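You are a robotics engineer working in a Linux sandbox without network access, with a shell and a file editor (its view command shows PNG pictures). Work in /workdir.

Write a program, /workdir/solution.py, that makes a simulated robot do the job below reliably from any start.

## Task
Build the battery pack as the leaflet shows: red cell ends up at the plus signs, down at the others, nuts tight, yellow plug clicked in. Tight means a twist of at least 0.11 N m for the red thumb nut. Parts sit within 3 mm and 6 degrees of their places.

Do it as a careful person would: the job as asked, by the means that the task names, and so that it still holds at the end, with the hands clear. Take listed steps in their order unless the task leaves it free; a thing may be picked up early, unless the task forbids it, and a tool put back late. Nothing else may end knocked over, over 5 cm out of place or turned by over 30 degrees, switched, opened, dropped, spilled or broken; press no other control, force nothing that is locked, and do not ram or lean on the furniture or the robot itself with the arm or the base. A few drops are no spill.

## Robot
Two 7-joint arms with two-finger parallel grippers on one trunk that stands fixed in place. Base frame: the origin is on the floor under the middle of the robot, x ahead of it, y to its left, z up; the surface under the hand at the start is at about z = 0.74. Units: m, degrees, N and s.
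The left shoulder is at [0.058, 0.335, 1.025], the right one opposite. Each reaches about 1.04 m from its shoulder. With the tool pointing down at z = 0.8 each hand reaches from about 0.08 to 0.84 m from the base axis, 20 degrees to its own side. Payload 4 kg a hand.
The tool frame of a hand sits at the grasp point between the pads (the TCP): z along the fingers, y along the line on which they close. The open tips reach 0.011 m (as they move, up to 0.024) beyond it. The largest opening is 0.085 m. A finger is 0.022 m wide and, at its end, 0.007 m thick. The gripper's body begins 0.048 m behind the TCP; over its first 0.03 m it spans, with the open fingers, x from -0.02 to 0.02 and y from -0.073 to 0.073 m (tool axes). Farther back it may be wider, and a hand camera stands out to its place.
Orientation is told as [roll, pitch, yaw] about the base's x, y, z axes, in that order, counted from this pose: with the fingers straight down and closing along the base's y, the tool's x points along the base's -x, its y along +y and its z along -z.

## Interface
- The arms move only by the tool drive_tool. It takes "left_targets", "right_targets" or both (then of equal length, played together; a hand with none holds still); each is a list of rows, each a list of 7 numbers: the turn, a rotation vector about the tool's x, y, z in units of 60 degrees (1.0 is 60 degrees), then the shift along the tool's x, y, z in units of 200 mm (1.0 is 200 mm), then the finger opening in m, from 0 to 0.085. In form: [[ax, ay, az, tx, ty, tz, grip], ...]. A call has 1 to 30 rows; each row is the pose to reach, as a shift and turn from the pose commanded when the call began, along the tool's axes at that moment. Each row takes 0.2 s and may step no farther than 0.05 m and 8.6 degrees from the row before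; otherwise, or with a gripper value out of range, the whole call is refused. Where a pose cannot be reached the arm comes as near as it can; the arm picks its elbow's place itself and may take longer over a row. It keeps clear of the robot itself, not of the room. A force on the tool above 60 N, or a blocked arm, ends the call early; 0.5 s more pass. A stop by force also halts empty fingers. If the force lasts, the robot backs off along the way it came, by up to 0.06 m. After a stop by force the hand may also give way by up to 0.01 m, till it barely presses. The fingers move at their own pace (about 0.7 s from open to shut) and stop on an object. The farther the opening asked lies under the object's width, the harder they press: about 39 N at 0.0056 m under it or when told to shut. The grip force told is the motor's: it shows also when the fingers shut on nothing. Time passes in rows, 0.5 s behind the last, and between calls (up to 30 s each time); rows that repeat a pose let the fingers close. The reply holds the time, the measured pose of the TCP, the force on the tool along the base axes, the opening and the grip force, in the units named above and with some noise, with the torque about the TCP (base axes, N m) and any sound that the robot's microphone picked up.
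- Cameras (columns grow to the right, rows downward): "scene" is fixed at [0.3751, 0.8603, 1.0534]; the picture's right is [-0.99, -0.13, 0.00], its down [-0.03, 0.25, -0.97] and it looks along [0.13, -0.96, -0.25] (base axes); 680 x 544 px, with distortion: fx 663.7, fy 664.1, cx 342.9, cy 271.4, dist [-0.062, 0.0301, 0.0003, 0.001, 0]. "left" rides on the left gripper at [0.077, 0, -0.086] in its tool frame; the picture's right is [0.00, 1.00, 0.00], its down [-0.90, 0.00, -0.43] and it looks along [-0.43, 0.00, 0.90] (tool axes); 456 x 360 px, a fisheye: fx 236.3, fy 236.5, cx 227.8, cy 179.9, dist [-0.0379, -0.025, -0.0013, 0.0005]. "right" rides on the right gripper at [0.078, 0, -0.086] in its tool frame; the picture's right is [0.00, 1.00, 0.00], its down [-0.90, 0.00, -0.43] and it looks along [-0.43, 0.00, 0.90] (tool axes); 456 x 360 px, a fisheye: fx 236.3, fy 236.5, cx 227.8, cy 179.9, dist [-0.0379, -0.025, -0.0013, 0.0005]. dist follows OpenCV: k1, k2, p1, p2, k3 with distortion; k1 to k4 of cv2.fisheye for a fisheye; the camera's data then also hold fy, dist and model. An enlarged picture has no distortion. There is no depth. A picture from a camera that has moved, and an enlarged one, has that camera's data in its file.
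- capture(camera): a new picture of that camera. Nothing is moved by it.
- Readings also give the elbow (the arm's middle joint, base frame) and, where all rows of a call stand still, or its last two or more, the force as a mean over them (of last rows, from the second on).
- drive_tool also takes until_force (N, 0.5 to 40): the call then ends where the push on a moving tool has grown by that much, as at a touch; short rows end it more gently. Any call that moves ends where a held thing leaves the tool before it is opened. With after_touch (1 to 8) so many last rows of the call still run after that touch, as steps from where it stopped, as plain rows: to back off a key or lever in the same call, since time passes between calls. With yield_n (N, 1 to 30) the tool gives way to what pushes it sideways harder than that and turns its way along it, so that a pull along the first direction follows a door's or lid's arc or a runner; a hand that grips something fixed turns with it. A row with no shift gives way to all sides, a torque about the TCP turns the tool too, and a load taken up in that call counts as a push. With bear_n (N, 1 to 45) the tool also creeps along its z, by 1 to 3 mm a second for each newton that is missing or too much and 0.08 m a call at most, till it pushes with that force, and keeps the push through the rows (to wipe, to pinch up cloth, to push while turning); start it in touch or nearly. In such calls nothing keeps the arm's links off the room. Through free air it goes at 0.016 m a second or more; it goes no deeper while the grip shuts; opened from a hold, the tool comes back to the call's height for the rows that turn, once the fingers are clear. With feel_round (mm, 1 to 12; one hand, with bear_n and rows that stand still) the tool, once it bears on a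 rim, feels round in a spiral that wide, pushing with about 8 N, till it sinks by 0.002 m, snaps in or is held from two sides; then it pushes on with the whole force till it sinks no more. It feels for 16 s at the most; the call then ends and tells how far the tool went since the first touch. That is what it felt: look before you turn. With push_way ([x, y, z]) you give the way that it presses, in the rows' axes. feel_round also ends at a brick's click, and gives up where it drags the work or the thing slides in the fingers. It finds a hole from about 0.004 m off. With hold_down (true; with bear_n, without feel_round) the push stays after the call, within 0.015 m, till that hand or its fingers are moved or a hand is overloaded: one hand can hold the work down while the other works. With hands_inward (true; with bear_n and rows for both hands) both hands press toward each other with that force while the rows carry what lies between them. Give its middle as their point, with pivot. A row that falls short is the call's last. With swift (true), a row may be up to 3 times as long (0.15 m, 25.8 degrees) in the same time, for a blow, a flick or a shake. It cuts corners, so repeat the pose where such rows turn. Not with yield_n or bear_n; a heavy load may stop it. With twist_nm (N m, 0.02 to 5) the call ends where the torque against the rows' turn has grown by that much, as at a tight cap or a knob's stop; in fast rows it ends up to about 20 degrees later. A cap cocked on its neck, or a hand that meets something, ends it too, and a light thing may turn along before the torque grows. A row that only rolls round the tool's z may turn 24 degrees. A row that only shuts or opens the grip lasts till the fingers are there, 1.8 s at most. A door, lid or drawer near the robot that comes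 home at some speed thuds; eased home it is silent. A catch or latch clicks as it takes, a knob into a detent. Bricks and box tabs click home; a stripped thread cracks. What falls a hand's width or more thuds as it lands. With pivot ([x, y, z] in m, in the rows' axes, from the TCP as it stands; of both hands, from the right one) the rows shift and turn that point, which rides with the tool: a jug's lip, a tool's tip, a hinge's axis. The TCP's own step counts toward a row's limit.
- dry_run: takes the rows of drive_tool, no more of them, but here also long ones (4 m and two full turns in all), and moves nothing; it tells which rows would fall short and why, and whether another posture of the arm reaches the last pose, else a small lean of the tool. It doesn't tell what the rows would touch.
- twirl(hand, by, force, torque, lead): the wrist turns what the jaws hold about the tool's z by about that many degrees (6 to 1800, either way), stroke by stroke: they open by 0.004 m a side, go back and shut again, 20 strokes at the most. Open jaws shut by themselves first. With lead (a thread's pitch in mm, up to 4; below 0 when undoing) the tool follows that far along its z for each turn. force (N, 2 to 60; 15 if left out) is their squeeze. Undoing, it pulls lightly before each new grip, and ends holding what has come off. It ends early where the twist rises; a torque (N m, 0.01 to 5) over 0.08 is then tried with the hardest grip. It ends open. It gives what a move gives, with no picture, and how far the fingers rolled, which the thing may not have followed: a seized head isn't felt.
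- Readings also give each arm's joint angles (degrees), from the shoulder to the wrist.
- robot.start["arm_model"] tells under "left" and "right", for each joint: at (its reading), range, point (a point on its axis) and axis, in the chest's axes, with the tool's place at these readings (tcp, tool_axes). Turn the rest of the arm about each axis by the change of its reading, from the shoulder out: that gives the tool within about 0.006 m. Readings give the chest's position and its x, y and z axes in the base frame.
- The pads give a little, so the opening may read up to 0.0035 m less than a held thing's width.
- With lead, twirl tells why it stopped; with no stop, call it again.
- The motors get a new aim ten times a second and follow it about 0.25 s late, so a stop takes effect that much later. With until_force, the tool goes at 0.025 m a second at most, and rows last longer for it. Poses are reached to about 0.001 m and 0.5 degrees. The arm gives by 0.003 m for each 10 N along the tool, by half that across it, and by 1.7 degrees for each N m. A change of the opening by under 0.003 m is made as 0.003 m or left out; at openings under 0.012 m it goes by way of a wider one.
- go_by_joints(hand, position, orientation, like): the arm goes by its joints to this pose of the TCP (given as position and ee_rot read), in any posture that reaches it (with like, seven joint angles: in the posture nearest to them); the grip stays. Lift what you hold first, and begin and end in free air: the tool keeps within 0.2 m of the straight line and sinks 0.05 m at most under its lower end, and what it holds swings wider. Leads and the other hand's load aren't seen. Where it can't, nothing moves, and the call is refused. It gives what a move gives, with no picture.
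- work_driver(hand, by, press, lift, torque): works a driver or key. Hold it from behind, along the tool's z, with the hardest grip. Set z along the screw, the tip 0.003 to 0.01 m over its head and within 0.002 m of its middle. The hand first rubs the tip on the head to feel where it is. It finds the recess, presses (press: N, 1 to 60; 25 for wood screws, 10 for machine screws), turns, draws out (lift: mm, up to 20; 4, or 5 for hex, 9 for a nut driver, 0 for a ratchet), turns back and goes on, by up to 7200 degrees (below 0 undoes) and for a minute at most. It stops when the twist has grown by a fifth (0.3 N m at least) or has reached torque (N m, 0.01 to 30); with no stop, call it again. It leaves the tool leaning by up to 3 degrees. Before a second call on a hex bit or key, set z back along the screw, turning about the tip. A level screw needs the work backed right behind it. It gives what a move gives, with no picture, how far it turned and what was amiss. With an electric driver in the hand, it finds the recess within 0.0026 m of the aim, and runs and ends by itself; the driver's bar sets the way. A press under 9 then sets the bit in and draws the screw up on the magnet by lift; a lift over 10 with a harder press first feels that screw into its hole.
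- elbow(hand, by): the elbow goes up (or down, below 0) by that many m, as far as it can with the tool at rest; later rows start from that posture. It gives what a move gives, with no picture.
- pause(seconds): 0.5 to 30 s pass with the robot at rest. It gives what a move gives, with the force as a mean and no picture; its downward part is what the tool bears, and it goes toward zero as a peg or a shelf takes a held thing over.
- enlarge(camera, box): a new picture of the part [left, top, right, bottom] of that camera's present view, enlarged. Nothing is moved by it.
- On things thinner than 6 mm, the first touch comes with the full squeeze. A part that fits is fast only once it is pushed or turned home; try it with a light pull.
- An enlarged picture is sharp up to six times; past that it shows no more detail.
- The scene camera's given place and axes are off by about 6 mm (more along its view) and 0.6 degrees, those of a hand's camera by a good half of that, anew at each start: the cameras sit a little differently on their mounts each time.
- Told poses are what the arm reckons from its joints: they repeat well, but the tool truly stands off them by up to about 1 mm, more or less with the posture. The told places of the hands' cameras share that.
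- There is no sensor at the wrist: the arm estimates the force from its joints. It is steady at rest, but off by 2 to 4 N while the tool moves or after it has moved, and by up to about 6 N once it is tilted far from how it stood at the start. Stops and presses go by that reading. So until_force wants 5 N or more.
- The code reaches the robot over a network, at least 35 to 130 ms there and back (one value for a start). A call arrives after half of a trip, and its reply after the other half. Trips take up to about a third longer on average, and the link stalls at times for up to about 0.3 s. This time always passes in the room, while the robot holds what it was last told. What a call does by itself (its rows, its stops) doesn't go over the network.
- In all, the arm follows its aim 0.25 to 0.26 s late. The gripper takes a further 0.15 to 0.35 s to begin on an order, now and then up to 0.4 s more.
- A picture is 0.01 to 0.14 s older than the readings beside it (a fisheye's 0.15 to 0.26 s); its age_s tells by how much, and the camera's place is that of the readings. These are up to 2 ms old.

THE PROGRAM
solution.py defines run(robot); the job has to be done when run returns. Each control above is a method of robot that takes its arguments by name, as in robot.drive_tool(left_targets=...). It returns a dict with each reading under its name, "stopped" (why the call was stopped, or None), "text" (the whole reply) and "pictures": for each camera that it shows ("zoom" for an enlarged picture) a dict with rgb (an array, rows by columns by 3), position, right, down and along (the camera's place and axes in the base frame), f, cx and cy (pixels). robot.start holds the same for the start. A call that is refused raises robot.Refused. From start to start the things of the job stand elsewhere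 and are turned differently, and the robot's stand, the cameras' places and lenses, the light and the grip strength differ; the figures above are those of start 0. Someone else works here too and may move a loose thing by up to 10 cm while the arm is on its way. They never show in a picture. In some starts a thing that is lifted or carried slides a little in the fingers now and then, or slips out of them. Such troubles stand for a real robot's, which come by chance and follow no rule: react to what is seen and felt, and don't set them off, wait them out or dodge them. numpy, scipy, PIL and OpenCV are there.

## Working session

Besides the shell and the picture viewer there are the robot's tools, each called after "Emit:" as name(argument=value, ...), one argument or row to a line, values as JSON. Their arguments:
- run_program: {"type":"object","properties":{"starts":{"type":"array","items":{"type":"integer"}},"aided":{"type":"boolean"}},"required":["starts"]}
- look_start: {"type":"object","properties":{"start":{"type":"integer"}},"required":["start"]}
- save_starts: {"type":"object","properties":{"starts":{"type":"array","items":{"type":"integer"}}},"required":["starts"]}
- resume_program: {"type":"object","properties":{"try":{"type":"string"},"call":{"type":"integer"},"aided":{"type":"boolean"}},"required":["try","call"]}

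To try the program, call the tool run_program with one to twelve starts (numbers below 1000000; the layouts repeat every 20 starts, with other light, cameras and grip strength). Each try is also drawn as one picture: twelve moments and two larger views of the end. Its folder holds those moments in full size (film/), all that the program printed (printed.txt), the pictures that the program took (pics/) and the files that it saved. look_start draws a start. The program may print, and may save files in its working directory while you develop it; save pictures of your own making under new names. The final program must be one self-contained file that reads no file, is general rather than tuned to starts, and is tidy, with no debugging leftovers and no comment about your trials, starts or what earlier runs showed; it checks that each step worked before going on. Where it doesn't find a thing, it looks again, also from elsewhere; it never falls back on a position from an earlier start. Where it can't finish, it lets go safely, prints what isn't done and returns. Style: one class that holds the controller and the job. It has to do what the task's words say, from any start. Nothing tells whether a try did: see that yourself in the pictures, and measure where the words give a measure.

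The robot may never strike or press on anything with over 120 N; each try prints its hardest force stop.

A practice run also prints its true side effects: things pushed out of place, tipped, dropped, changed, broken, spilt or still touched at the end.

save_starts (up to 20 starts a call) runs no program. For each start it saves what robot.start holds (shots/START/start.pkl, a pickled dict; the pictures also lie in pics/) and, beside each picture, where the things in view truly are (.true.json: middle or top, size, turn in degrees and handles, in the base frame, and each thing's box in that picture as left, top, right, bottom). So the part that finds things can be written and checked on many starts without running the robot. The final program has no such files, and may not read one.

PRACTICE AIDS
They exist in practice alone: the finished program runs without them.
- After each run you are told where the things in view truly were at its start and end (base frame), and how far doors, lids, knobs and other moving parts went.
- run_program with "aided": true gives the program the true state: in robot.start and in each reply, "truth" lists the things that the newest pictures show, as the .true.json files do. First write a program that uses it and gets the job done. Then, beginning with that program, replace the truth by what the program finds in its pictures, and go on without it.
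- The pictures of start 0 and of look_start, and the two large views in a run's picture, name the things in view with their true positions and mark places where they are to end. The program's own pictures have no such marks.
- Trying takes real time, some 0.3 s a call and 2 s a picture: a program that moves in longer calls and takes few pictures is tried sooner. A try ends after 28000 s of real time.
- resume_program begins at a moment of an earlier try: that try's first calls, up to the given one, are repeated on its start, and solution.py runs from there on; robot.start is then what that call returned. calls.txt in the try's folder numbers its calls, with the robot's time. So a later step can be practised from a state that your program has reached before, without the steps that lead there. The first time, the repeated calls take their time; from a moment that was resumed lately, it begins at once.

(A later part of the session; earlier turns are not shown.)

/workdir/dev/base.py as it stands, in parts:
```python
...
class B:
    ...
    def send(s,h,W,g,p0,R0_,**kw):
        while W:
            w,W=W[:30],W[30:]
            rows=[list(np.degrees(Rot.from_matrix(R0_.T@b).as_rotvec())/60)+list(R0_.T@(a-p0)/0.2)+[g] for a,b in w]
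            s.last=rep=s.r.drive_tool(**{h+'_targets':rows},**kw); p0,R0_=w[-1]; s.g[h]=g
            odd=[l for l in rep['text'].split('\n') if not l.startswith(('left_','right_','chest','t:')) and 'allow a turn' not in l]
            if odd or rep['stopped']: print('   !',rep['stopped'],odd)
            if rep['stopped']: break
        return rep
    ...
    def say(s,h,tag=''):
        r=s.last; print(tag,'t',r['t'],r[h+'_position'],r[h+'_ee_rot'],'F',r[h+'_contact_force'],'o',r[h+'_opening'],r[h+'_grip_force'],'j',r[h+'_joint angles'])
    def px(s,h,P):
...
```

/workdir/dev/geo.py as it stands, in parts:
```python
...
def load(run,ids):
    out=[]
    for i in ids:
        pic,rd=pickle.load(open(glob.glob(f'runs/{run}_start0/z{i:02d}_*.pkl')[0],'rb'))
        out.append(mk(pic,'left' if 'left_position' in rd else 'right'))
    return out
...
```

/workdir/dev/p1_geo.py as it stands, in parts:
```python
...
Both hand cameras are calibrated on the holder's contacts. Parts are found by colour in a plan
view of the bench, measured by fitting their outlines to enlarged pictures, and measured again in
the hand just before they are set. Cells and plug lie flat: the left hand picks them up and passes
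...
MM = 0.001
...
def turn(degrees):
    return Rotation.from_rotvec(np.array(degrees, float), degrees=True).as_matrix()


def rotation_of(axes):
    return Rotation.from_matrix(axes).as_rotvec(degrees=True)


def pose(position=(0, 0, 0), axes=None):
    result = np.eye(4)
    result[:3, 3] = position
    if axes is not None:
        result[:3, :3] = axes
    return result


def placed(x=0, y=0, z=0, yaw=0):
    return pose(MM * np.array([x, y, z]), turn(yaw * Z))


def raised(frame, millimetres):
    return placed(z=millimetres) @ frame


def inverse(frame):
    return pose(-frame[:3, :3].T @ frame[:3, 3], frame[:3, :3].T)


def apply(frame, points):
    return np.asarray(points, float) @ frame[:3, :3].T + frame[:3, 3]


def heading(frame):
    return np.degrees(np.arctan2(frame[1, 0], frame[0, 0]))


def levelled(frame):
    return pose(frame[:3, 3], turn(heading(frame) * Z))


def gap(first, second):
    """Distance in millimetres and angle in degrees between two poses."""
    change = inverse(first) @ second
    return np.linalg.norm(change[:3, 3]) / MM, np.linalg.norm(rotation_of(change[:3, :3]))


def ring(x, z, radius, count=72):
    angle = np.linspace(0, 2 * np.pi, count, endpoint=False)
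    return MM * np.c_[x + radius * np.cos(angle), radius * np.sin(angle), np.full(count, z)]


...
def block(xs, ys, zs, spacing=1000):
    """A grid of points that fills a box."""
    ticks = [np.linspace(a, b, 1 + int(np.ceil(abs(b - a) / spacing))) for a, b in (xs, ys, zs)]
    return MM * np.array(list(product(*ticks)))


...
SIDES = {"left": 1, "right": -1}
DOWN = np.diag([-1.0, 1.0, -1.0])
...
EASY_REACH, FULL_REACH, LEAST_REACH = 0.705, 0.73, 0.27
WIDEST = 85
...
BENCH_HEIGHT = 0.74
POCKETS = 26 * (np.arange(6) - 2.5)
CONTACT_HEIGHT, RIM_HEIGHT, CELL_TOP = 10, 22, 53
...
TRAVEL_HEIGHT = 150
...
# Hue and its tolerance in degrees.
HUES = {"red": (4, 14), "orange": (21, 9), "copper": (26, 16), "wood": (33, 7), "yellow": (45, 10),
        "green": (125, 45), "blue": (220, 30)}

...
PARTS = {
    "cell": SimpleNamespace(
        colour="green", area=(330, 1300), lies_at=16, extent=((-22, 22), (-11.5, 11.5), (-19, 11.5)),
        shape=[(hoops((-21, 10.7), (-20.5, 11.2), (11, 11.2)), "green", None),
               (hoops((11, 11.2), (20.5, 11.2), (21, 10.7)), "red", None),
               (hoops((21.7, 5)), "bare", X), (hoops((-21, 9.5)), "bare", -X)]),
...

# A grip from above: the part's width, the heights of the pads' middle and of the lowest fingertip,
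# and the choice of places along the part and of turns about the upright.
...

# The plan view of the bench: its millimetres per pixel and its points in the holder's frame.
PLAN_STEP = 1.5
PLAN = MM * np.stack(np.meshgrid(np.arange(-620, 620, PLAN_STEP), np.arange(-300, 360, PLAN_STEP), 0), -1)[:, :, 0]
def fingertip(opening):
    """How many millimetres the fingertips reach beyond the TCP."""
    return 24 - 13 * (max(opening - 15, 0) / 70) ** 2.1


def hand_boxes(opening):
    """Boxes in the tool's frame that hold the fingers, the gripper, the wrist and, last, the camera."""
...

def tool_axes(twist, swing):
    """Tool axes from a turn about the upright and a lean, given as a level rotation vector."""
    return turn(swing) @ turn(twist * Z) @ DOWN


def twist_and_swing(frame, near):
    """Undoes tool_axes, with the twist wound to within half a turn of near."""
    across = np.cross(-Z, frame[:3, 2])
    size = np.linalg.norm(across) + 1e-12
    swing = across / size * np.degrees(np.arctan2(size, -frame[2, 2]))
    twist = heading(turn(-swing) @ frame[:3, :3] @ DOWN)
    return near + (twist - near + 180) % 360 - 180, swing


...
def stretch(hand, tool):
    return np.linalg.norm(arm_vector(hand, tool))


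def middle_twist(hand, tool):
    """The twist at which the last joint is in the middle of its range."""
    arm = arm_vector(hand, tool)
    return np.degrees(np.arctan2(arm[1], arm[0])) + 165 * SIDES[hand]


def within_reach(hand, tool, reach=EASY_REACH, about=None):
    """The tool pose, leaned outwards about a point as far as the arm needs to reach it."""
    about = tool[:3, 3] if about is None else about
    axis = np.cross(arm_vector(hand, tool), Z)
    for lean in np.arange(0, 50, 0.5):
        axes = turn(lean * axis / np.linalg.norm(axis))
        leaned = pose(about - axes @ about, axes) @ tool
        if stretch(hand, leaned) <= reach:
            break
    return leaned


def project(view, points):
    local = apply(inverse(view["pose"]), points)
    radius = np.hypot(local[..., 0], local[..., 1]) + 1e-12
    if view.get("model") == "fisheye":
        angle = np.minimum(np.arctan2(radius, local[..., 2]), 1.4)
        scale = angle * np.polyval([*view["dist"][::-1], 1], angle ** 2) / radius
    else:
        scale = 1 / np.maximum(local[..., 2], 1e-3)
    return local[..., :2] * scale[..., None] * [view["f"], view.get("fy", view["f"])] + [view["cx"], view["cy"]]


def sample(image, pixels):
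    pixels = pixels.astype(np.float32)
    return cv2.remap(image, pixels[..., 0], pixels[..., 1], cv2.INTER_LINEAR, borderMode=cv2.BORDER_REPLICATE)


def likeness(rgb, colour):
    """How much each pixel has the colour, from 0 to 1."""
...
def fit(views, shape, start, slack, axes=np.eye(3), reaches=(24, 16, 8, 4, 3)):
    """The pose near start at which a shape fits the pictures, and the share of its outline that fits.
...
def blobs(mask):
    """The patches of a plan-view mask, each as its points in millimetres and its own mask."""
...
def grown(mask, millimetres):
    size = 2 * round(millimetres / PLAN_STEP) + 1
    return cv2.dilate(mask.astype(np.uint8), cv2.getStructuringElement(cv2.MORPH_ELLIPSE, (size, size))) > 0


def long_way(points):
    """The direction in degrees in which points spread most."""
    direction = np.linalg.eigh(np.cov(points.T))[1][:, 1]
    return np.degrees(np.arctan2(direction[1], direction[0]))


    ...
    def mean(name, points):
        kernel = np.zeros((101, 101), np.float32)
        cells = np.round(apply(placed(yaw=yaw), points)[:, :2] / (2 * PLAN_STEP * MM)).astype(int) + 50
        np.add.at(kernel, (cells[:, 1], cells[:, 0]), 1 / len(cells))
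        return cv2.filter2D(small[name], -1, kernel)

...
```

View /workdir/dev/m.png

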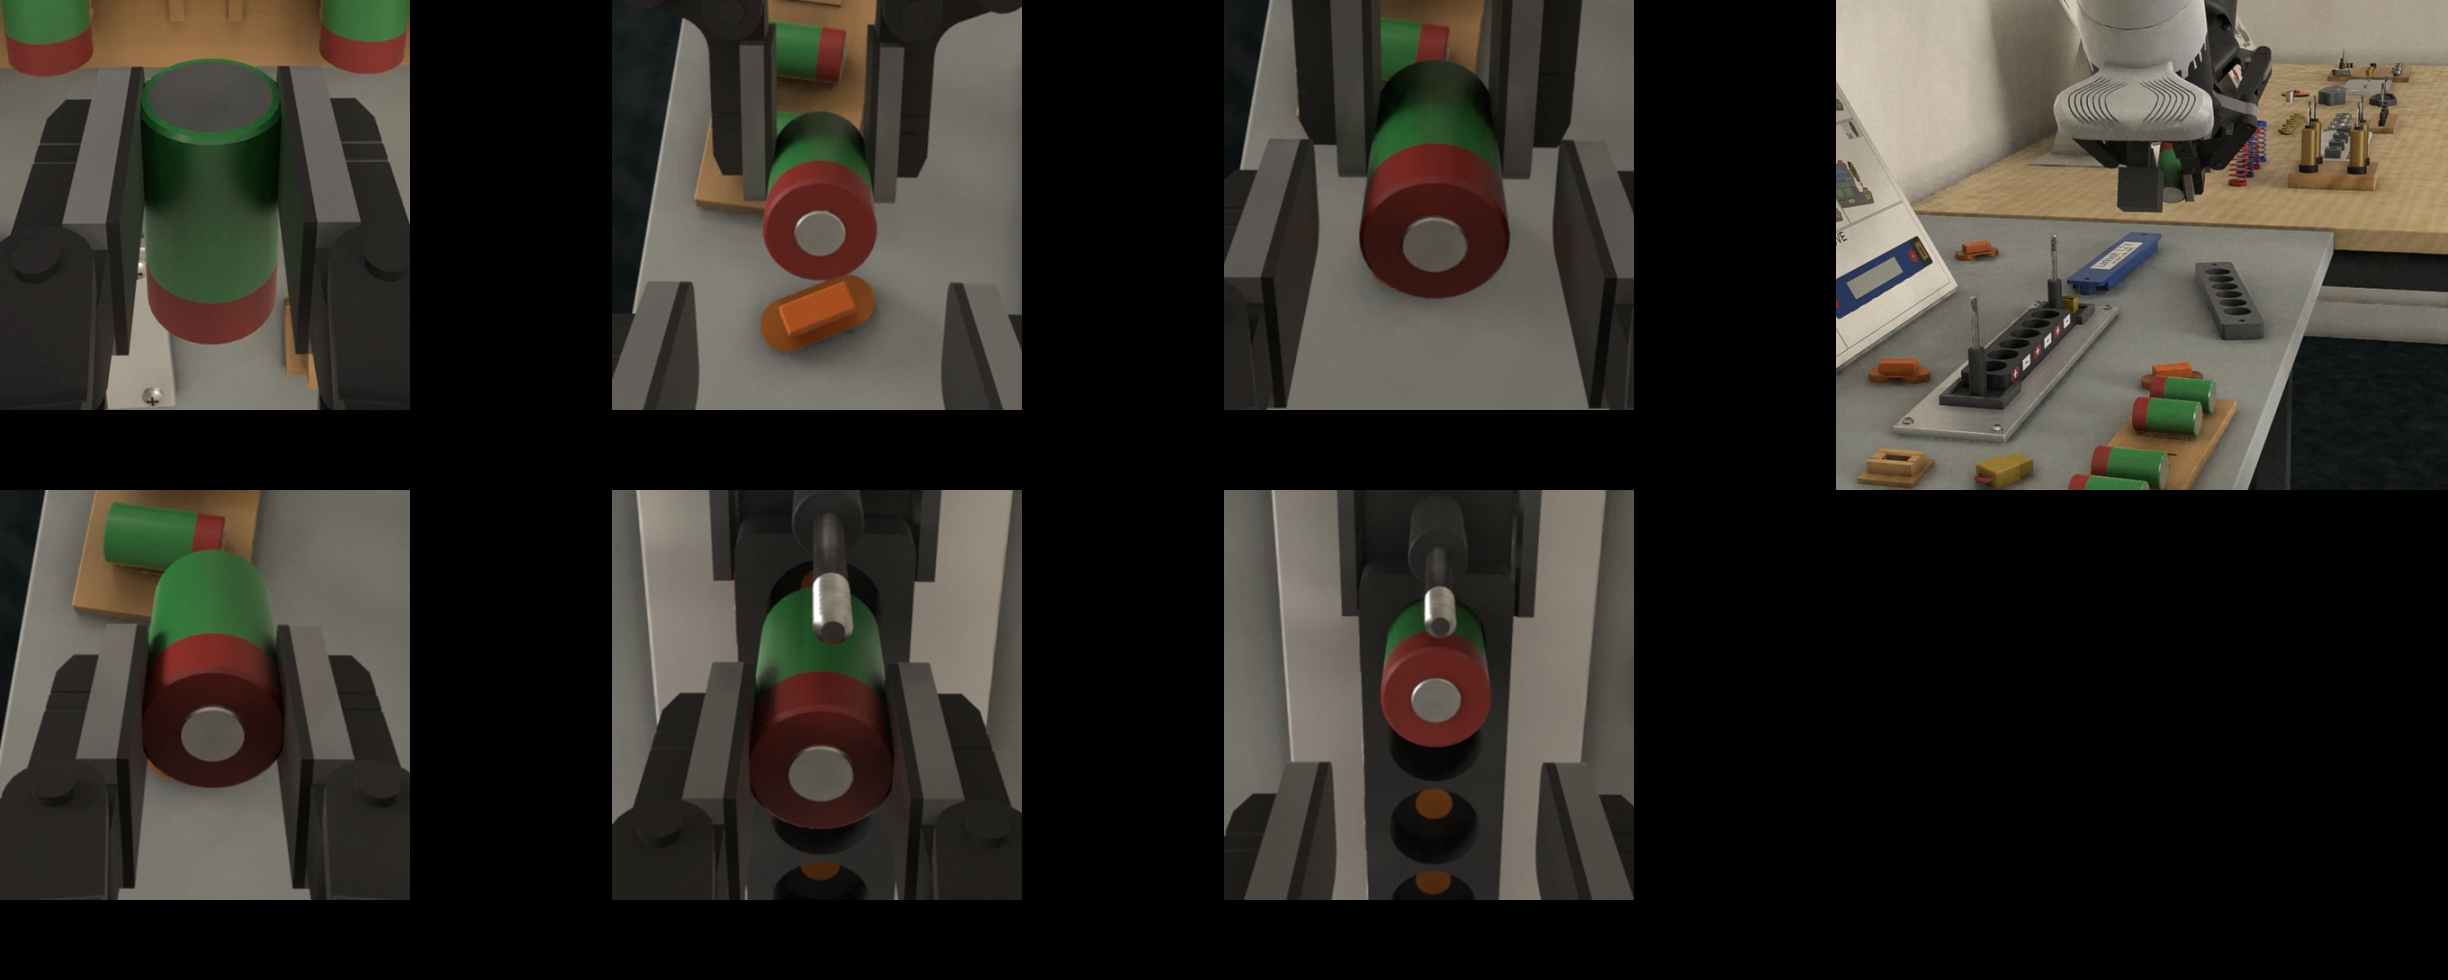

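```bash
cd /workdir && python3 - <<'E'
import re
s=open('dev/p1_geo.py').read()
a=s.index('# A grip from above'); b=s.index('# The plan view of the bench')
s=s[:a]+'''

def grip_from_above(width, height, floor, slides=(0,), yaws=(0, 180), leans=(0, 8, 16, 24, 32)):
    """The part's width, the heights of the pads' middle and of the lowest fingertip, and the choice
    of places along the part, of turns about the upright and of leans about the closing line."""
    return SimpleNamespace(width=width, height=height, floor=floor, slides=slides, yaws=yaws,
                           leans=sorted({side * lean for lean in leans for side in (-1, 1)}))


# The first grip of each part serves for assembly, the others only for moving it to a better spot.
BAR_GRIPS = [grip_from_above(36, 9, 4, (0, -25, 25)), grip_from_above(36, 9, 4, (-50, 50, -75, 75))]
GRIPS = {
    "cell": [grip_from_above(22.8, 0, -5.5, (-14.5,), (0,), (0, 8, 16)), grip_from_above(22.8, 0, -5.5),
             grip_from_above(43, 0, -5.5, yaws=(90, 270))],
    "frame": BAR_GRIPS,
    "link": [grip_from_above(11.5, 11, 7.5, (0, -5, 5)), grip_from_above(28, 11, 7.5, yaws=(90, 270))],
    "cover": BAR_GRIPS,
    "nut": [grip_from_above(16, 8, 3.5, yaws=range(0, 360, 30), leans=(0,)),
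            grip_from_above(16, 8, 3.5, yaws=range(0, 360, 30))],
    "plug": [grip_from_above(16, 0, -4, (-13,), (0,), (0, 8, 16)), grip_from_above(20, 1, -3, (10, 16, 22))],
}
# How the right hand takes the parts that the left hand passes to it, as if they stood upright.
UPRIGHT = pose(axes=turn(-90 * Y))
TAKING_GRIPS = {"cell": grip_from_above(22.8, 12, 3.5, yaws=(0,), leans=(0, 5, 10, 15, 20, 25)),
                "plug": grip_from_above(20, 13, 5, (0, -2), (0,), (0, 5, 10, 15))}
REVERSED = placed(yaw=180)

# Where each hand looks for loose parts, in the holder's frame.
SURVEY_SPOTS = {"left": ((-290, -30), (-60, -10), (-450, 40)), "right": ((270, 20), (40, -10), (430, 60))}
# Twist, place along and across the holder, camera height and lean of the views that calibrate a camera.
CALIBRATION_VIEWS = ((90, 0, 0, 300, 0), (90, -45, 0, 195, 0), (90, 45, 0, 195, 0), (90, 0, 0, 205, 20),
                     (180, 40, 0, 205, 0), (180, -40, 0, 205, 0), (180, 0, 0, 205, 20),
                     (270, 0, -35, 205, 0), (270, 0, 35, 205, 0))

'''+s[b:]
s=s.replace('''HUES = {"red": (4, 14), "orange": (21, 9), "copper": (26, 16), "wood": (33, 7), "yellow": (45, 10),
        "green": (125, 45), "blue": (220, 30)}''','''HUES = {"red": (2, 11), "orange": (20, 7), "copper": (24, 14), "wood": (31, 5), "yellow": (43, 7),
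        "green": (125, 45), "blue": (222, 30)}
BENCH_BRIGHTNESS = 110''')
s=s.replace('''def tool_axes(twist, swing):
    """Tool axes from a turn about the upright and a lean, given as a level rotation vector."""
    return turn(swing) @ turn(twist * Z) @ DOWN


def twist_and_swing(frame, near):
    """Undoes tool_axes, with the twist wound to within half a turn of near."""
    across = np.cross(-Z, frame[:3, 2])
    size = np.linalg.norm(across) + 1e-12
    swing = across / size * np.degrees(np.arctan2(size, -frame[2, 2]))
    twist = heading(turn(-swing) @ frame[:3, :3] @ DOWN)
    return near + (twist - near + 180) % 360 - 180, swing
''','''def grasps(grip):
    """The tool poses that a grip offers, in the part's frame."""
    for slide, yaw, lean in product(grip.slides, grip.yaws, grip.leans):
        axes = turn(yaw * Z) @ turn(lean * Y) @ DOWN
        cos, sin = np.cos(np.radians(lean)), abs(np.sin(np.radians(lean)))
        back = fingertip(grip.width) + (grip.floor - grip.height + 11 * sin) / cos
        yield pose(MM * (slide * X + grip.height * Z - back * axes[:, 2]), axes)


def tool_axes(twist, swing=(0, 0, 0)):
    """Tool axes from a lean, given as a level rotation vector, and then a turn about the upright."""
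    return turn(twist * Z) @ turn(swing) @ DOWN


def twist_and_swing(tool, near):
    """Undoes tool_axes, with the twist wound to within half a turn of near."""
    across = np.cross(-Z, tool[:3, 2])
    size = np.linalg.norm(across) + 1e-12
    swing = across / size * np.degrees(np.arctan2(size, -tool[2, 2]))
    twist = heading(turn(-swing) @ tool[:3, :3] @ DOWN)
    return near + (twist - near + 180) % 360 - 180, turn(-twist * Z) @ swing


def line(start, end, step, winding=0):
    """Tool poses from start to end, a row apart. The twist changes by as near to winding as it can."""
    twist, swing = twist_and_swing(start, 0)
    end_twist, end_swing = twist_and_swing(end, twist + winding)
    angle = abs(end_twist - twist) + np.linalg.norm(end_swing - swing)
    shares = np.linspace(0, 1, 1 + int(np.ceil(max(gap(start, end)[0] / step, angle / 8, 0.1))))[1:]
    return [pose(start[:3, 3] + share * (end - start)[:3, 3],
                 tool_axes(twist + share * (end_twist - twist), swing + share * (end_swing - swing)))
            for share in shares]


def turned_about(frame, point, degrees):
    axes = turn(degrees)
    return pose(point - axes @ point, axes) @ frame
''')
s=s.replace('''        axes = turn(lean * axis / np.linalg.norm(axis))
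        leaned = pose(about - axes @ about, axes) @ tool
''','''        leaned = turned_about(tool, about, lean * axis / np.linalg.norm(axis))
''')
s=s.replace('''def project(view, points):''','''def told_pose(picture):
    return pose(picture["position"], np.array([picture[axis] for axis in ("right", "down", "along")]).T)


def project(view, points):''')
open('dev/p1_geo.py','w').write(s)
E
cat > dev/p2_job.py <<'E'


class PackBuilder:
    """Drives the two arms and builds the pack. A step that doesn't work raises RuntimeError."""

    def __init__(self, robot):
        self.robot, self.readings = robot, robot.start
        self.opening = dict.fromkeys(SIDES, WIDEST)
        self.held = dict.fromkeys(SIDES)
        self.cameras = {hand: SimpleNamespace(lens=robot.start["pictures"][hand], correction=np.eye(4), gains=1,
                                              mount=inverse(self.tool(hand)) @ told_pose(robot.start["pictures"][hand]))
                        for hand in SIDES}
        self.holder = pose((0.55, 0, BENCH_HEIGHT), turn(-90 * Z))
        self.leaflet = np.zeros((0, 3))
        self.pack = HOLDER_POINTS

    # Moving the arms.

    def call(self, control, **arguments):
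        reply = getattr(self.robot, control)(**arguments)
        self.readings = {**self.readings, **reply}
        return reply

    def tool(self, hand):
        axes = Rotation.from_euler("xyz", self.readings[hand + "_ee_rot"], degrees=True).as_matrix()
        return pose(self.readings[hand + "_position"], axes @ DOWN)

    def height(self, frame):
        return (frame[2, 3] - self.holder[2, 3]) / MM

    def drive(self, hand, path, **options):
        """Runs the tool through the poses and tells whether it was stopped at a touch."""
        origin = self.tool(hand)
        for first in range(0, len(path), 30):
            steps = [inverse(origin) @ target for target in path[first:first + 30]]
            rows = [np.r_[rotation_of(step[:3, :3]) / 60, step[:3, 3] / 0.2, self.opening[hand] * MM].tolist()
                    for step in steps]
            stopped = self.call("drive_tool", **{hand + "_targets": rows}, **options)["stopped"]
            self.check_hold(hand)
            if stopped and not options:
                raise RuntimeError(f"the {hand} arm was stopped: {stopped}")
            if stopped:
                return True
            origin = origin @ steps[-1]
        return False

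    def move(self, hand, target, step=25, rest=0, **options):
        return self.drive(hand, line(self.tool(hand), target, step) + [target] * rest, **options)

    def settle(self, hand, target):
        for _ in range(4):
            self.move(hand, target, rest=2)
            distance, angle = gap(self.tool(hand), target)
            if distance < 0.2 and angle < 0.15:
                return
        if distance > 2 or angle > 2:
            raise RuntimeError(f"the {hand} hand doesn't reach its place")

    def travel(self, hand, target):
        """Goes over everything on the bench, and makes large moves and turns well in front of the leaflet."""
        def aloft(tool):
            return within_reach(hand, raised(tool, max(TRAVEL_HEIGHT - self.height(tool), 0)), FULL_REACH)

        def withdrawn(tool):
            depth = max((inverse(self.holder) @ tool)[1, 3], tool[0, 3] - 0.56, 0)
            return pose(tool[:3, 3] - depth * self.holder[:3, 1], tool[:3, :3])

        here = self.tool(hand)
        roll = SIDES[hand] * self.readings[hand + "_joint angles"][6]
        winding = (twist_and_swing(target, middle_twist(hand, target))[0]
                   - twist_and_swing(here, middle_twist(hand, here) - roll)[0])
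        out, back = [here, aloft(here)], [aloft(target), target]
        if abs(winding) > 20 or np.linalg.norm((target - here)[:2, 3]) > 70 * MM:
            out, back = out + [withdrawn(out[-1])], [withdrawn(back[0])] + back
        route, path = out + back, []
        for start, end in zip(route, route[1:]):
            path += line(start, end, 40, winding if start is out[-1] else 0)
        self.drive(hand, path + [target] * 3)

    def park(self, hand):
        place = PARKING * [1, SIDES[hand], 1]
        if np.linalg.norm(self.tool(hand)[:3, 3] - place) > 20 * MM:
            self.travel(hand, pose(place, tool_axes(120 * SIDES[hand])))

    def make_room_for(self, hand):
        self.park("left" if hand == "right" else "right")

    def set_fingers(self, hand, opening):
        self.opening[hand] = opening
        self.drive(hand, [self.tool(hand)])

    def take_hold(self, hand, kind, width, part):
        self.set_fingers(hand, 0)
        if not -4 < self.readings[hand + "_opening"] / MM - width < 2.5:
            self.set_fingers(hand, width + PLAY)
            self.move(hand, self.tool(hand) @ placed(z=-40))
            raise RuntimeError(f"the {hand} hand missed the {kind}")
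        self.held[hand] = SimpleNamespace(kind=kind, width=width, grasp=inverse(part) @ self.tool(hand))

    def check_hold(self, hand):
        held = self.held[hand]
        if held and self.readings[hand + "_opening"] / MM < held.width - 6:
            self.held[hand] = None
            raise RuntimeError(f"the {held.kind} slipped out of the {hand} hand")

    def let_go(self, hand):
        width, self.held[hand] = self.held[hand].width, None
        self.set_fingers(hand, width + PLAY)

    def held_part(self, hand):
        return self.tool(hand) @ inverse(self.held[hand].grasp)

    # Choosing poses.

    def fixtures(self):
        return np.vstack([apply(self.holder, self.pack), self.leaflet])

    def strain(self, hand, tool, opening, obstacles):
        """How awkward a tool pose is; infinite where it is out of reach or the hand would hit something."""
        reach = stretch(hand, tool)
        if not LEAST_REACH < reach <= FULL_REACH:
            return np.inf
        room = clearance(obstacles, tool, hand_boxes(opening))
        middle = middle_twist(hand, tool)
        twist = twist_and_swing(tool, middle)[0]
        return (np.inf if room < -1.5 else 4 * max(6 - room, 0) + max(reach - EASY_REACH, 0) / MM
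                + 0.1 * max(abs(twist - middle) - 100, 0))

    def best_grasp(self, hand, grips, part, obstacles, later=lambda grasp, grip: 0):
        """The easiest grasp of a part, counting what it costs later on, or None if there is none."""
        best = None
        for grip in grips:
            for grasp in grasps(grip):
                cost = 0.6 * np.degrees(np.arccos(min(-grasp[2, 2], 1))) + 0.1 * abs(grasp[0, 3]) / MM
                if best is None or cost < best.cost:
                    cost += self.strain(hand, part @ grasp, grip.width + PLAY, obstacles)
                if cost < (best.cost if best else np.inf):
                    cost += later(grasp, grip)
                if cost < (best.cost if best else np.inf):
                    best = SimpleNamespace(hand=hand, grasp=grasp, width=grip.width, cost=cost)
        return best

    def vantage(self, hand, point, twist, height):
        """A free tool pose, as near the twist as can be, whose camera looks down on a point."""
        best, fixtures = (np.inf, None), self.fixtures()
        for shift, extra in product((0, 60 * Y, -60 * Y, -70 * X, 120 * Y, -120 * Y), (0, 45, -45, 90, -90, 180)):
            axes = tool_axes(twist + extra)
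            eye = point + MM * (height * (Z + 0.15 * axes[:, 0]) + shift)
            tool = within_reach(hand, pose(eye - axes @ self.cameras[hand].mount[:3, 3], axes), about=point)
            cost = 0.1 * (abs(extra) + np.linalg.norm(shift))
            if cost < best[0]:
                best = min(best, (cost + self.strain(hand, tool, WIDEST + 20, fixtures), tool), key=lambda o: o[0])
        if best[1] is None:
            raise RuntimeError(f"the {hand} camera can't be brought over its aim")
        return best[1]

    # Seeing.

    def view(self, hand, picture):
        camera = self.cameras[hand]
        smooth = cv2.GaussianBlur((picture["rgb"] * camera.gains).astype(np.float32), (0, 0), 0.7)
        return {**picture, "pose": told_pose(picture) @ camera.correction, "smooth": smooth}

    def capture(self, hand):
        return self.view(hand, self.call("capture", camera=hand)["pictures"][hand])

    def zoom(self, hand, points):
        """An enlarged picture of the points."""
        camera = self.cameras[hand]
        pixels = project({**camera.lens, "pose": self.tool(hand) @ camera.mount @ camera.correction}, points)
        size = np.array(camera.lens["rgb"].shape[1::-1])
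        low, high = np.clip(pixels.min(0), 0, size), np.clip(pixels.max(0), 0, size)
        half = int(np.clip((high - low).max() / 2 + 10, 38, size.min() / 2))
        middle = np.clip((low + high) / 2, half, size - half).astype(int)
        box = np.r_[middle - half, middle + half].tolist()
        return self.view(hand, self.call("enlarge", camera=hand, box=box)["pictures"]["zoom"])

    def close_ups(self, hand, kind, part):
        """Enlarged pictures of a part: one, or one for each half of a long part."""
        (start, end), width, heights = PARTS[kind].extent
        spans = [(start, 0), (0, end)] if end - start > 100 else [(start, end)]
        return [self.zoom(hand, apply(part, block(span, width, heights))) for span in spans]

    def plan_view(self, view, height, hidden_by=()):
        """A wide picture laid on a level over the bench, and where it shows that level."""
        level = raised(self.holder, height)
        pixels = project(view, apply(level, PLAN))
        seen = np.all((pixels > 1) & (pixels < [view["rgb"].shape[1] - 2, FINGER_ROW]), axis=2).astype(np.uint8)
        eye = apply(inverse(level), view["pose"][:3, 3])
        for points in hidden_by:
            points = apply(inverse(level), points)
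            points = points[points[:, 2] < 0.9 * eye[2]]
            shadow = eye + (points - eye) * (eye[2] / (eye[2] - points[:, 2:]))
            corners = np.round((shadow - PLAN[0, 0])[:, :2] / MM / PLAN_STEP).astype(np.int32)
            cv2.fillConvexPoly(seen, cv2.convexHull(corners), 0)
        return sample(view["smooth"], pixels), seen > 0

    def bench_view(self, view, height):
        """A plan view without the leaflet and the pack."""
        pack = apply(self.holder, self.pack[self.pack[:, 2] > 7 * MM])
        rgb, seen = self.plan_view(view, height, (self.leaflet, pack))
        return rgb, ~grown(~seen, 3)

    def spot(self, view, kind):
        """Rough poses of what may be loose parts of a kind in a wide picture."""
        spec = PARTS[kind]
        rgb, seen = self.bench_view(view, spec.seen_at)
        if kind == "frame":
            place, score = match_frame(rgb, seen)
            return [self.holder @ place] if score > 0.1 else []
        guesses, red = [], (likeness(rgb, "red") > 0.5) & seen
        for points, own in blobs((likeness(rgb, spec.colour) > 0.5) & seen):
            area, middle, yaw = len(points) * PLAN_STEP ** 2, points.mean(0), long_way(points)
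            if spec.area[0] < area < spec.area[1]:
                red_end = PLAN[red & grown(own, 9)][:, :2] / MM
                if kind == "cell" and len(red_end):
                    yaw = np.degrees(np.arctan2(*(red_end.mean(0) - middle)[::-1]))
                guesses.append(placed(*middle, spec.lies_at, yaw) @ placed(x=-spec.middle))
        return [self.holder @ guess for guess in sorted(guesses, key=lambda guess: np.linalg.norm(guess[:2, 3]))]

    def clutter(self, view, kind=None, part=None):
        """Points on the tops of the coloured things in a wide picture, apart from one part."""
        rgb, seen = self.bench_view(view, 11)
        found = [self.fixtures()]
        for colour, top in CLUTTER_HEIGHTS.items():
            for points, _ in blobs((likeness(rgb, colour) > 0.5) & seen):
                points = apply(self.holder, MM * np.c_[points, np.full(len(points), top)])
                if part is not None and colour != "wood":
                    points = points[distances(points, part, (*PARTS[kind].extent[:2], (-50, 50))) > 6]
                found.append(points[::2])
        return np.vstack(found)

    def fit_loose(self, views, kind, guess):
        part, quality = fit(views, PARTS[kind].shape, guess, (6, 6, PARTS[kind].rise, 3, 3, 12))
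        return part if quality > PARTS[kind].quality else None

    def measure_held(self, hand, reaches=(30, 20, 12, 6, 4, 3)):
        """Finds how the held part sits in the fingers."""
        held, tool = self.held[hand], self.tool(hand)
        views = self.close_ups(hand, held.kind, self.held_part(hand))
        for slide in (0, 5 * Z, 5 * X, -5 * X, 10 * Z):
            guess = tool @ pose(MM * slide) @ inverse(held.grasp)
            part, quality = fit(views, PARTS[held.kind].shape, guess, (4, 0.4, 4, 0.7, 6, 0.7), tool[:3, :3], reaches)
            if quality > PARTS[held.kind].quality:
                held.grasp = inverse(part) @ tool
                return part
        raise RuntimeError(f"the {held.kind} can't be made out in the {hand} hand")

    # Getting to know the bench.

    def balance_colours(self, hand):
        rgb, seen = self.plan_view(self.capture(hand), 0)
        near = (np.abs(PLAN[..., 0]) < 300 * MM) & (np.abs(PLAN[..., 1]) < 120 * MM)
        self.cameras[hand].gains *= BENCH_BRIGHTNESS / np.median(rgb[seen & near], axis=0)

    def find_holder(self):
        self.make_room_for("right")
        for x, y, lean in ((0.46, -0.03, 15), (0.52, -0.2, 20), (0.46, 0.14, 20), (0.38, -0.03, 0)):
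            self.travel("right", pose((x, y, 1.03), tool_axes(0, -lean * Y)))
            rgb, seen = self.plan_view(self.capture("right"), 12)
            place, score = match_holder(rgb, seen & (apply(self.holder, PLAN)[..., 0] < 0.84))
            if score > HOLDER_SCORE:
                self.holder = self.holder @ place
                return
        raise RuntimeError("the holder wasn't found")

    def study_front(self):
        """Reads the signs and finds the leaflet. Tells for each pocket whether it has a plus sign."""
        for side, back, height in ((0, 60, 160), (50, 75, 190), (-50, 45, 140)):
            place = apply(self.holder, MM * np.array([side, -back, height]))
            self.travel("right", within_reach("right", pose(place, tool_axes(heading(self.holder) + 90, -10 * Y))))
            self.balance_colours("right")
            view = self.capture("right")
            rgb, seen = self.plan_view(view, 12)
            place, score = match_holder(rgb, seen & (np.linalg.norm(PLAN, axis=2) < 180 * MM))
            if score < HOLDER_SCORE:
                continue
            self.holder = self.holder @ place
            leaflet = self.find_leaflet(view)
            face = self.zoom("right", apply(self.holder, block((-85, 85), (-18, -18), (5, 25))))
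            signs = [project(face, apply(self.holder, block((x - 7, x + 7), (-18, -18), (5, 25), 1))) for x in POCKETS]
            plus = [likeness(sample(face["smooth"], sign[None]), "red").mean() > 0.08 for sign in signs]
            if leaflet is not None and sum(plus) == 3:
                self.leaflet = apply(leaflet, LEAFLET_POINTS)
                return plus
        raise RuntimeError("the signs or the leaflet weren't made out")

    def find_leaflet(self, view):
        """The middle of the leaflet's foot, from its two large blue drawings."""
        found = []
        for drawing in LEAFLET_DRAWINGS:
            rgb, seen = self.plan_view(view, drawing[2])
            patches = [points.mean(0) for points, _ in blobs((likeness(rgb, "blue") > 0.5) & seen)
                       if len(points) * PLAN_STEP ** 2 > 800]
            expected = drawing[:2] + [0, LEAFLET_DISTANCE]
            nearest = min(patches, key=lambda patch: np.linalg.norm(patch - expected), default=np.full(2, np.inf))
            if np.linalg.norm(nearest - expected) > 95:
                return None
            found.append(nearest)
        seen_span, span = found[1] - found[0], (LEAFLET_DRAWINGS[1] - LEAFLET_DRAWINGS[0])[:2]
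        if abs(np.linalg.norm(seen_span) - np.linalg.norm(span)) > 30:
            return None
        yaw = np.degrees(np.arctan2(*seen_span[::-1]) - np.arctan2(*span[::-1]))
        return self.holder @ placed(*np.mean(found, 0), 0, yaw) @ placed(*-LEAFLET_DRAWINGS.mean(0)[:2])

    def contacts(self, view):
        """The contacts that are in plain sight: their places on the holder and their pixels."""
        warmth = view["smooth"][..., 0] - view["smooth"][..., 2]
        count, labels = cv2.connectedComponents((likeness(view["smooth"], "copper") > 0.5).astype(np.uint8))
        patches = [labels == label for label in range(1, count) if np.sum(labels == label) > 100]
        for x in POCKETS:
            rim = apply(self.holder, ring(x, CONTACT_HEIGHT, 5.1))
            sight, expected = view["pose"][:3, 3] - rim.mean(0), project(view, rim).astype(np.float32)
            area = cv2.contourArea(expected)
            for patch in patches if sight[2] > 0.89 * np.linalg.norm(sight) else ():
                rows, columns = np.nonzero(cv2.dilate(patch.astype(np.uint8), np.ones((7, 7))))
                weights = np.clip((warmth[rows, columns] / np.median(warmth[patch]) - 0.15) / 0.7, 0, 1)
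                pixel = np.average(np.c_[columns, rows], 0, weights)
                if 0.8 < weights.sum() / area < 1.15 and np.linalg.norm(pixel - expected.mean(0)) < 1.3 * area ** 0.5:
                    yield MM * np.array([x, 0, CONTACT_HEIGHT]), pixel

    def calibrate(self, hand):
        """Finds the camera's true place on the hand, and the holder's on the bench, from views all round it."""
        def errors(change):
            correction, place = pose(MM * change[:3], turn(change[3:6])), holder @ placed(*change[6:])
            misses = [(project({**view, "pose": told_pose(view) @ correction}, apply(place, point)) - pixel)
                      / view["f"] * 800 for view, point, pixel in sightings]
            return np.r_[np.ravel(misses), change[:3] / 4, change[3:6] / 0.4, (place[2, 3] - BENCH_HEIGHT) / MM / 2]

        self.make_room_for(hand)
        holder, sightings, change = self.holder, [], np.zeros(10)
        camera = self.cameras[hand]
        for twist, along, across, height, lean in CALIBRATION_VIEWS:
            point = apply(self.holder, MM * np.array([along, across, CONTACT_HEIGHT]))
            tool = self.vantage(hand, point, heading(self.holder) + 90 + twist * SIDES[hand], height)
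            self.travel(hand, turned_about(tool, point, -lean * Y) if tool[2, 2] < -0.99 else tool)
            if not sightings:
                self.balance_colours(hand)
            view = self.zoom(hand, apply(self.holder, block((-72, 72), (-8, 8), (10, 10))))
            sightings += [(view, point, pixel) for point, pixel in self.contacts(view)]
            if len(sightings) > 3:
                change = least_squares(errors, change, loss="soft_l1").x
                camera.correction = pose(MM * change[:3], turn(change[3:6]))
                self.holder = holder @ placed(*change[6:])
        if len(sightings) < 16 or np.median(np.abs(errors(change))) > 1.5:
            raise RuntimeError(f"the {hand} camera couldn't be calibrated")

    def locate(self, hand, features, twist):
        """Measures anew where the holder is, by its studs or its socket."""
        for aside in (-45, -30, -60):
            views = []
            for cloud, _, _ in features:
                top = apply(self.holder, [cloud[:, 0].mean(), aside * MM, max(cloud[:, 2].max(), 70 * MM)])
                self.travel(hand, self.vantage(hand, top, twist, 170))
                views.append(self.zoom(hand, apply(self.holder, cloud)))
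            slack = (2, 2, 0.01, 0.01, 0.01, 1 if len(features) > 1 else 0.01)
            holder, quality = fit(views, features, self.holder, slack, reaches=(20, 12, 6, 4, 3))
            if quality > 0.45:
                self.holder = holder
                return
        raise RuntimeError("the holder couldn't be measured")

    # Fetching parts.

    def search(self, kind):
        """Looks round the bench and yields each loose part of a kind, with the things round it."""
        tried = []
        for hand in sorted(SIDES, key=lambda hand: hand != PARTS[kind].side):
            for x, y in SURVEY_SPOTS[hand]:
                self.make_room_for(hand)
                self.travel(hand, self.vantage(hand, apply(self.holder, (x * MM, y * MM, 0)), 90 * SIDES[hand], 370))
                for guess in self.spot(self.capture(hand), kind):
                    if all(gap(guess, other)[0] > 15 for other in tried):
                        tried.append(guess)
                        found = self.examine(hand, kind, guess)
                        if found:
                            yield found

    def examine(self, hand, kind, guess):
        """Measures a part from close above. It may have been moved since it was spotted."""
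        spec = PARTS[kind]
        for _ in range(2):
            twist = 90 * SIDES[hand]
            self.travel(hand, self.vantage(hand, guess[:3, 3], twist, 290 if spec.extent[0][1] > 50 else 210))
            wide = self.capture(hand)
            part = min(self.spot(wide, kind), key=lambda part: gap(part, guess)[0], default=None)
            if part is None or gap(part, guess)[0] > 130:
                return None
            moved, guess = gap(part, guess)[0] > 35, part
            if not moved:
                break
        views = [self.zoom(hand, apply(guess, block(*spec.extent)))]
        guesses = [guess @ placed(spec.middle, yaw=yaw) @ placed(-spec.middle) for yaw in spec.doubts]
        part, quality = max((fit(views, spec.shape, guess, (6, 6, spec.rise, 3, 3, 12)) for guess in guesses),
                            key=lambda result: result[1])
        if quality < spec.quality:
            return None
        return SimpleNamespace(kind=kind, part=part, views=views, obstacles=self.clutter(wide, kind, part))

    def pick(self, found, choice, flip=np.eye(4)):
        """Takes a part up from the bench, after a last look from just above it."""
        hand, kind = choice.hand, found.kind
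        self.make_room_for(hand)
        self.opening[hand] = choice.width + PLAY
        self.travel(hand, within_reach(hand, raised(levelled(found.part) @ flip @ choice.grasp, 50), FULL_REACH))
        views = self.close_ups(hand, kind, found.part)
        part = self.fit_loose(views, kind, found.part)
        if part is None or gap(part, found.part)[0] > 6:
            raise RuntimeError(f"the {kind} is no longer where it was")
        if kind == "nut":
            part = pose(part[:3, 3], found.part[:3, :3])
        target = levelled(part) @ flip @ choice.grasp
        self.settle(hand, raised(target, 20))
        self.move(hand, target, step=4, until_force=10)
        if gap(self.tool(hand), target)[0] > 3:
            raise RuntimeError(f"the {hand} hand met something on its way to the {kind}")
        self.settle(hand, target)
        self.take_hold(hand, kind, choice.width, part)
        self.move(hand, raised(self.tool(hand), 25), step=10)

    def fetch(self, hand, kind, later, flip=np.eye(4)):
        """Takes up a part in its grip for assembly, after moving it to a better spot if need be."""
        def direct(part, obstacles):
            return self.best_grasp(hand, GRIPS[kind][:1], levelled(part) @ flip, obstacles, later)

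        for _ in range(3):
            for found in self.search(kind):
                choice = direct(found.part, found.obstacles)
                if choice:
                    return self.pick(found, choice, flip)
                if self.relay(found, direct):
                    break
            else:
                break
        raise RuntimeError(f"no {kind} was found that can be picked up")

    def relay(self, found, direct):
        """Moves a part to a free spot in front of the holder from which it can be taken directly."""
        kind = found.kind
        choices = [self.best_grasp(hand, GRIPS[kind], levelled(found.part), found.obstacles) for hand in SIDES]
        choice = min(filter(None, choices), key=lambda choice: choice.cost, default=None)
        if choice is None:
            return False
        hand = choice.hand
        self.make_room_for(hand)
        self.travel(hand, self.vantage(hand, apply(self.holder, (0, -90 * MM, 0)), 0, 370))
        view = self.capture(hand)
        rgb, seen = self.bench_view(view, 5)
        unsafe = apply(raised(self.holder, 10), PLAN[::3, ::3][(~seen | (rgb.mean(2) < 70))[::3, ::3]])
        obstacles = self.clutter(view, kind, found.part)
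        best, blocked = (np.inf, None), np.vstack([obstacles, unsafe])
        for x, y in sorted(product(range(-240, 241, 30), range(-70, -146, -25)), key=lambda spot: np.hypot(*spot)):
            for yaw in (0, 180, 90, 270):
                spot = self.holder @ placed(x, y, PARTS[kind].lies_at, yaw)
                if best[0] > 12 and distances(blocked, spot, (*PARTS[kind].extent[:2], (-50, 50))).min() > 20:
                    cost = self.strain(hand, spot @ choice.grasp, choice.width + PLAY, obstacles)
                    next_choice = direct(spot, obstacles) if cost < best[0] else None
                    if next_choice and cost + next_choice.cost < best[0]:
                        best = cost + next_choice.cost, spot
        if best[1] is None:
            return False
        self.pick(found, choice)
        self.put_down(hand, best[1])
        return True

    def put_down(self, hand, spot):
        held = self.held[hand]
        self.travel(hand, within_reach(hand, raised(spot @ held.grasp, 30), FULL_REACH))
        self.move(hand, raised(spot @ held.grasp, -6), step=4, until_force=8)
        self.let_go(hand)
        self.move(hand, raised(self.tool(hand), 30))

    def meeting(self):
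        """The pose, between the two hands, in which the left hand offers a part to the right."""
        return pose((min(self.holder[0, 3] - 0.07, 0.5), 0, 0.9), turn(-45 * X) @ turn(-90 * Z) @ turn(-90 * Y)
                    @ turn(90 * Y)) 

    def hand_over(self, kind, flip, goal):
        """The right hand takes the part from the left hand, by the end that is to be on top."""
        choice = self.best_grasp("right", [TAKING_GRIPS[kind]], goal @ flip @ inverse(UPRIGHT), self.fixtures())
        if choice is None:
            raise RuntimeError(f"the {kind}'s place is out of reach")
        grasp = flip @ inverse(UPRIGHT) @ choice.grasp
        self.travel("left", self.meeting() @ flip @ self.held["left"].grasp)
        part = self.unrolled(kind, self.measure_held("left"))
        self.opening["right"] = choice.width + 18
        self.travel("right", part @ grasp @ placed(z=-70))
        self.move("right", part @ grasp @ placed(z=-35), rest=3)
        part, quality = fit(self.close_ups("right", kind, part), PARTS[kind].shape, part, (2, 2, 2, 2, 2, 2))
        self.check_hold("left")
        if quality < PARTS[kind].quality:
            raise RuntimeError(f"the right hand doesn't see the offered {kind}")
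        self.settle("right", part @ grasp @ placed(z=-22))
        if self.move("right", part @ grasp, step=4, until_force=10):
            raise RuntimeError(f"the right hand met something on its way to the offered {kind}")
        self.settle("right", part @ grasp)
        self.take_hold("right", kind, choice.width, part)
        self.let_go("left")
        self.move("left", self.tool("left") @ placed(z=-70))
        self.park("left")
E
```

```text
(no output)
```

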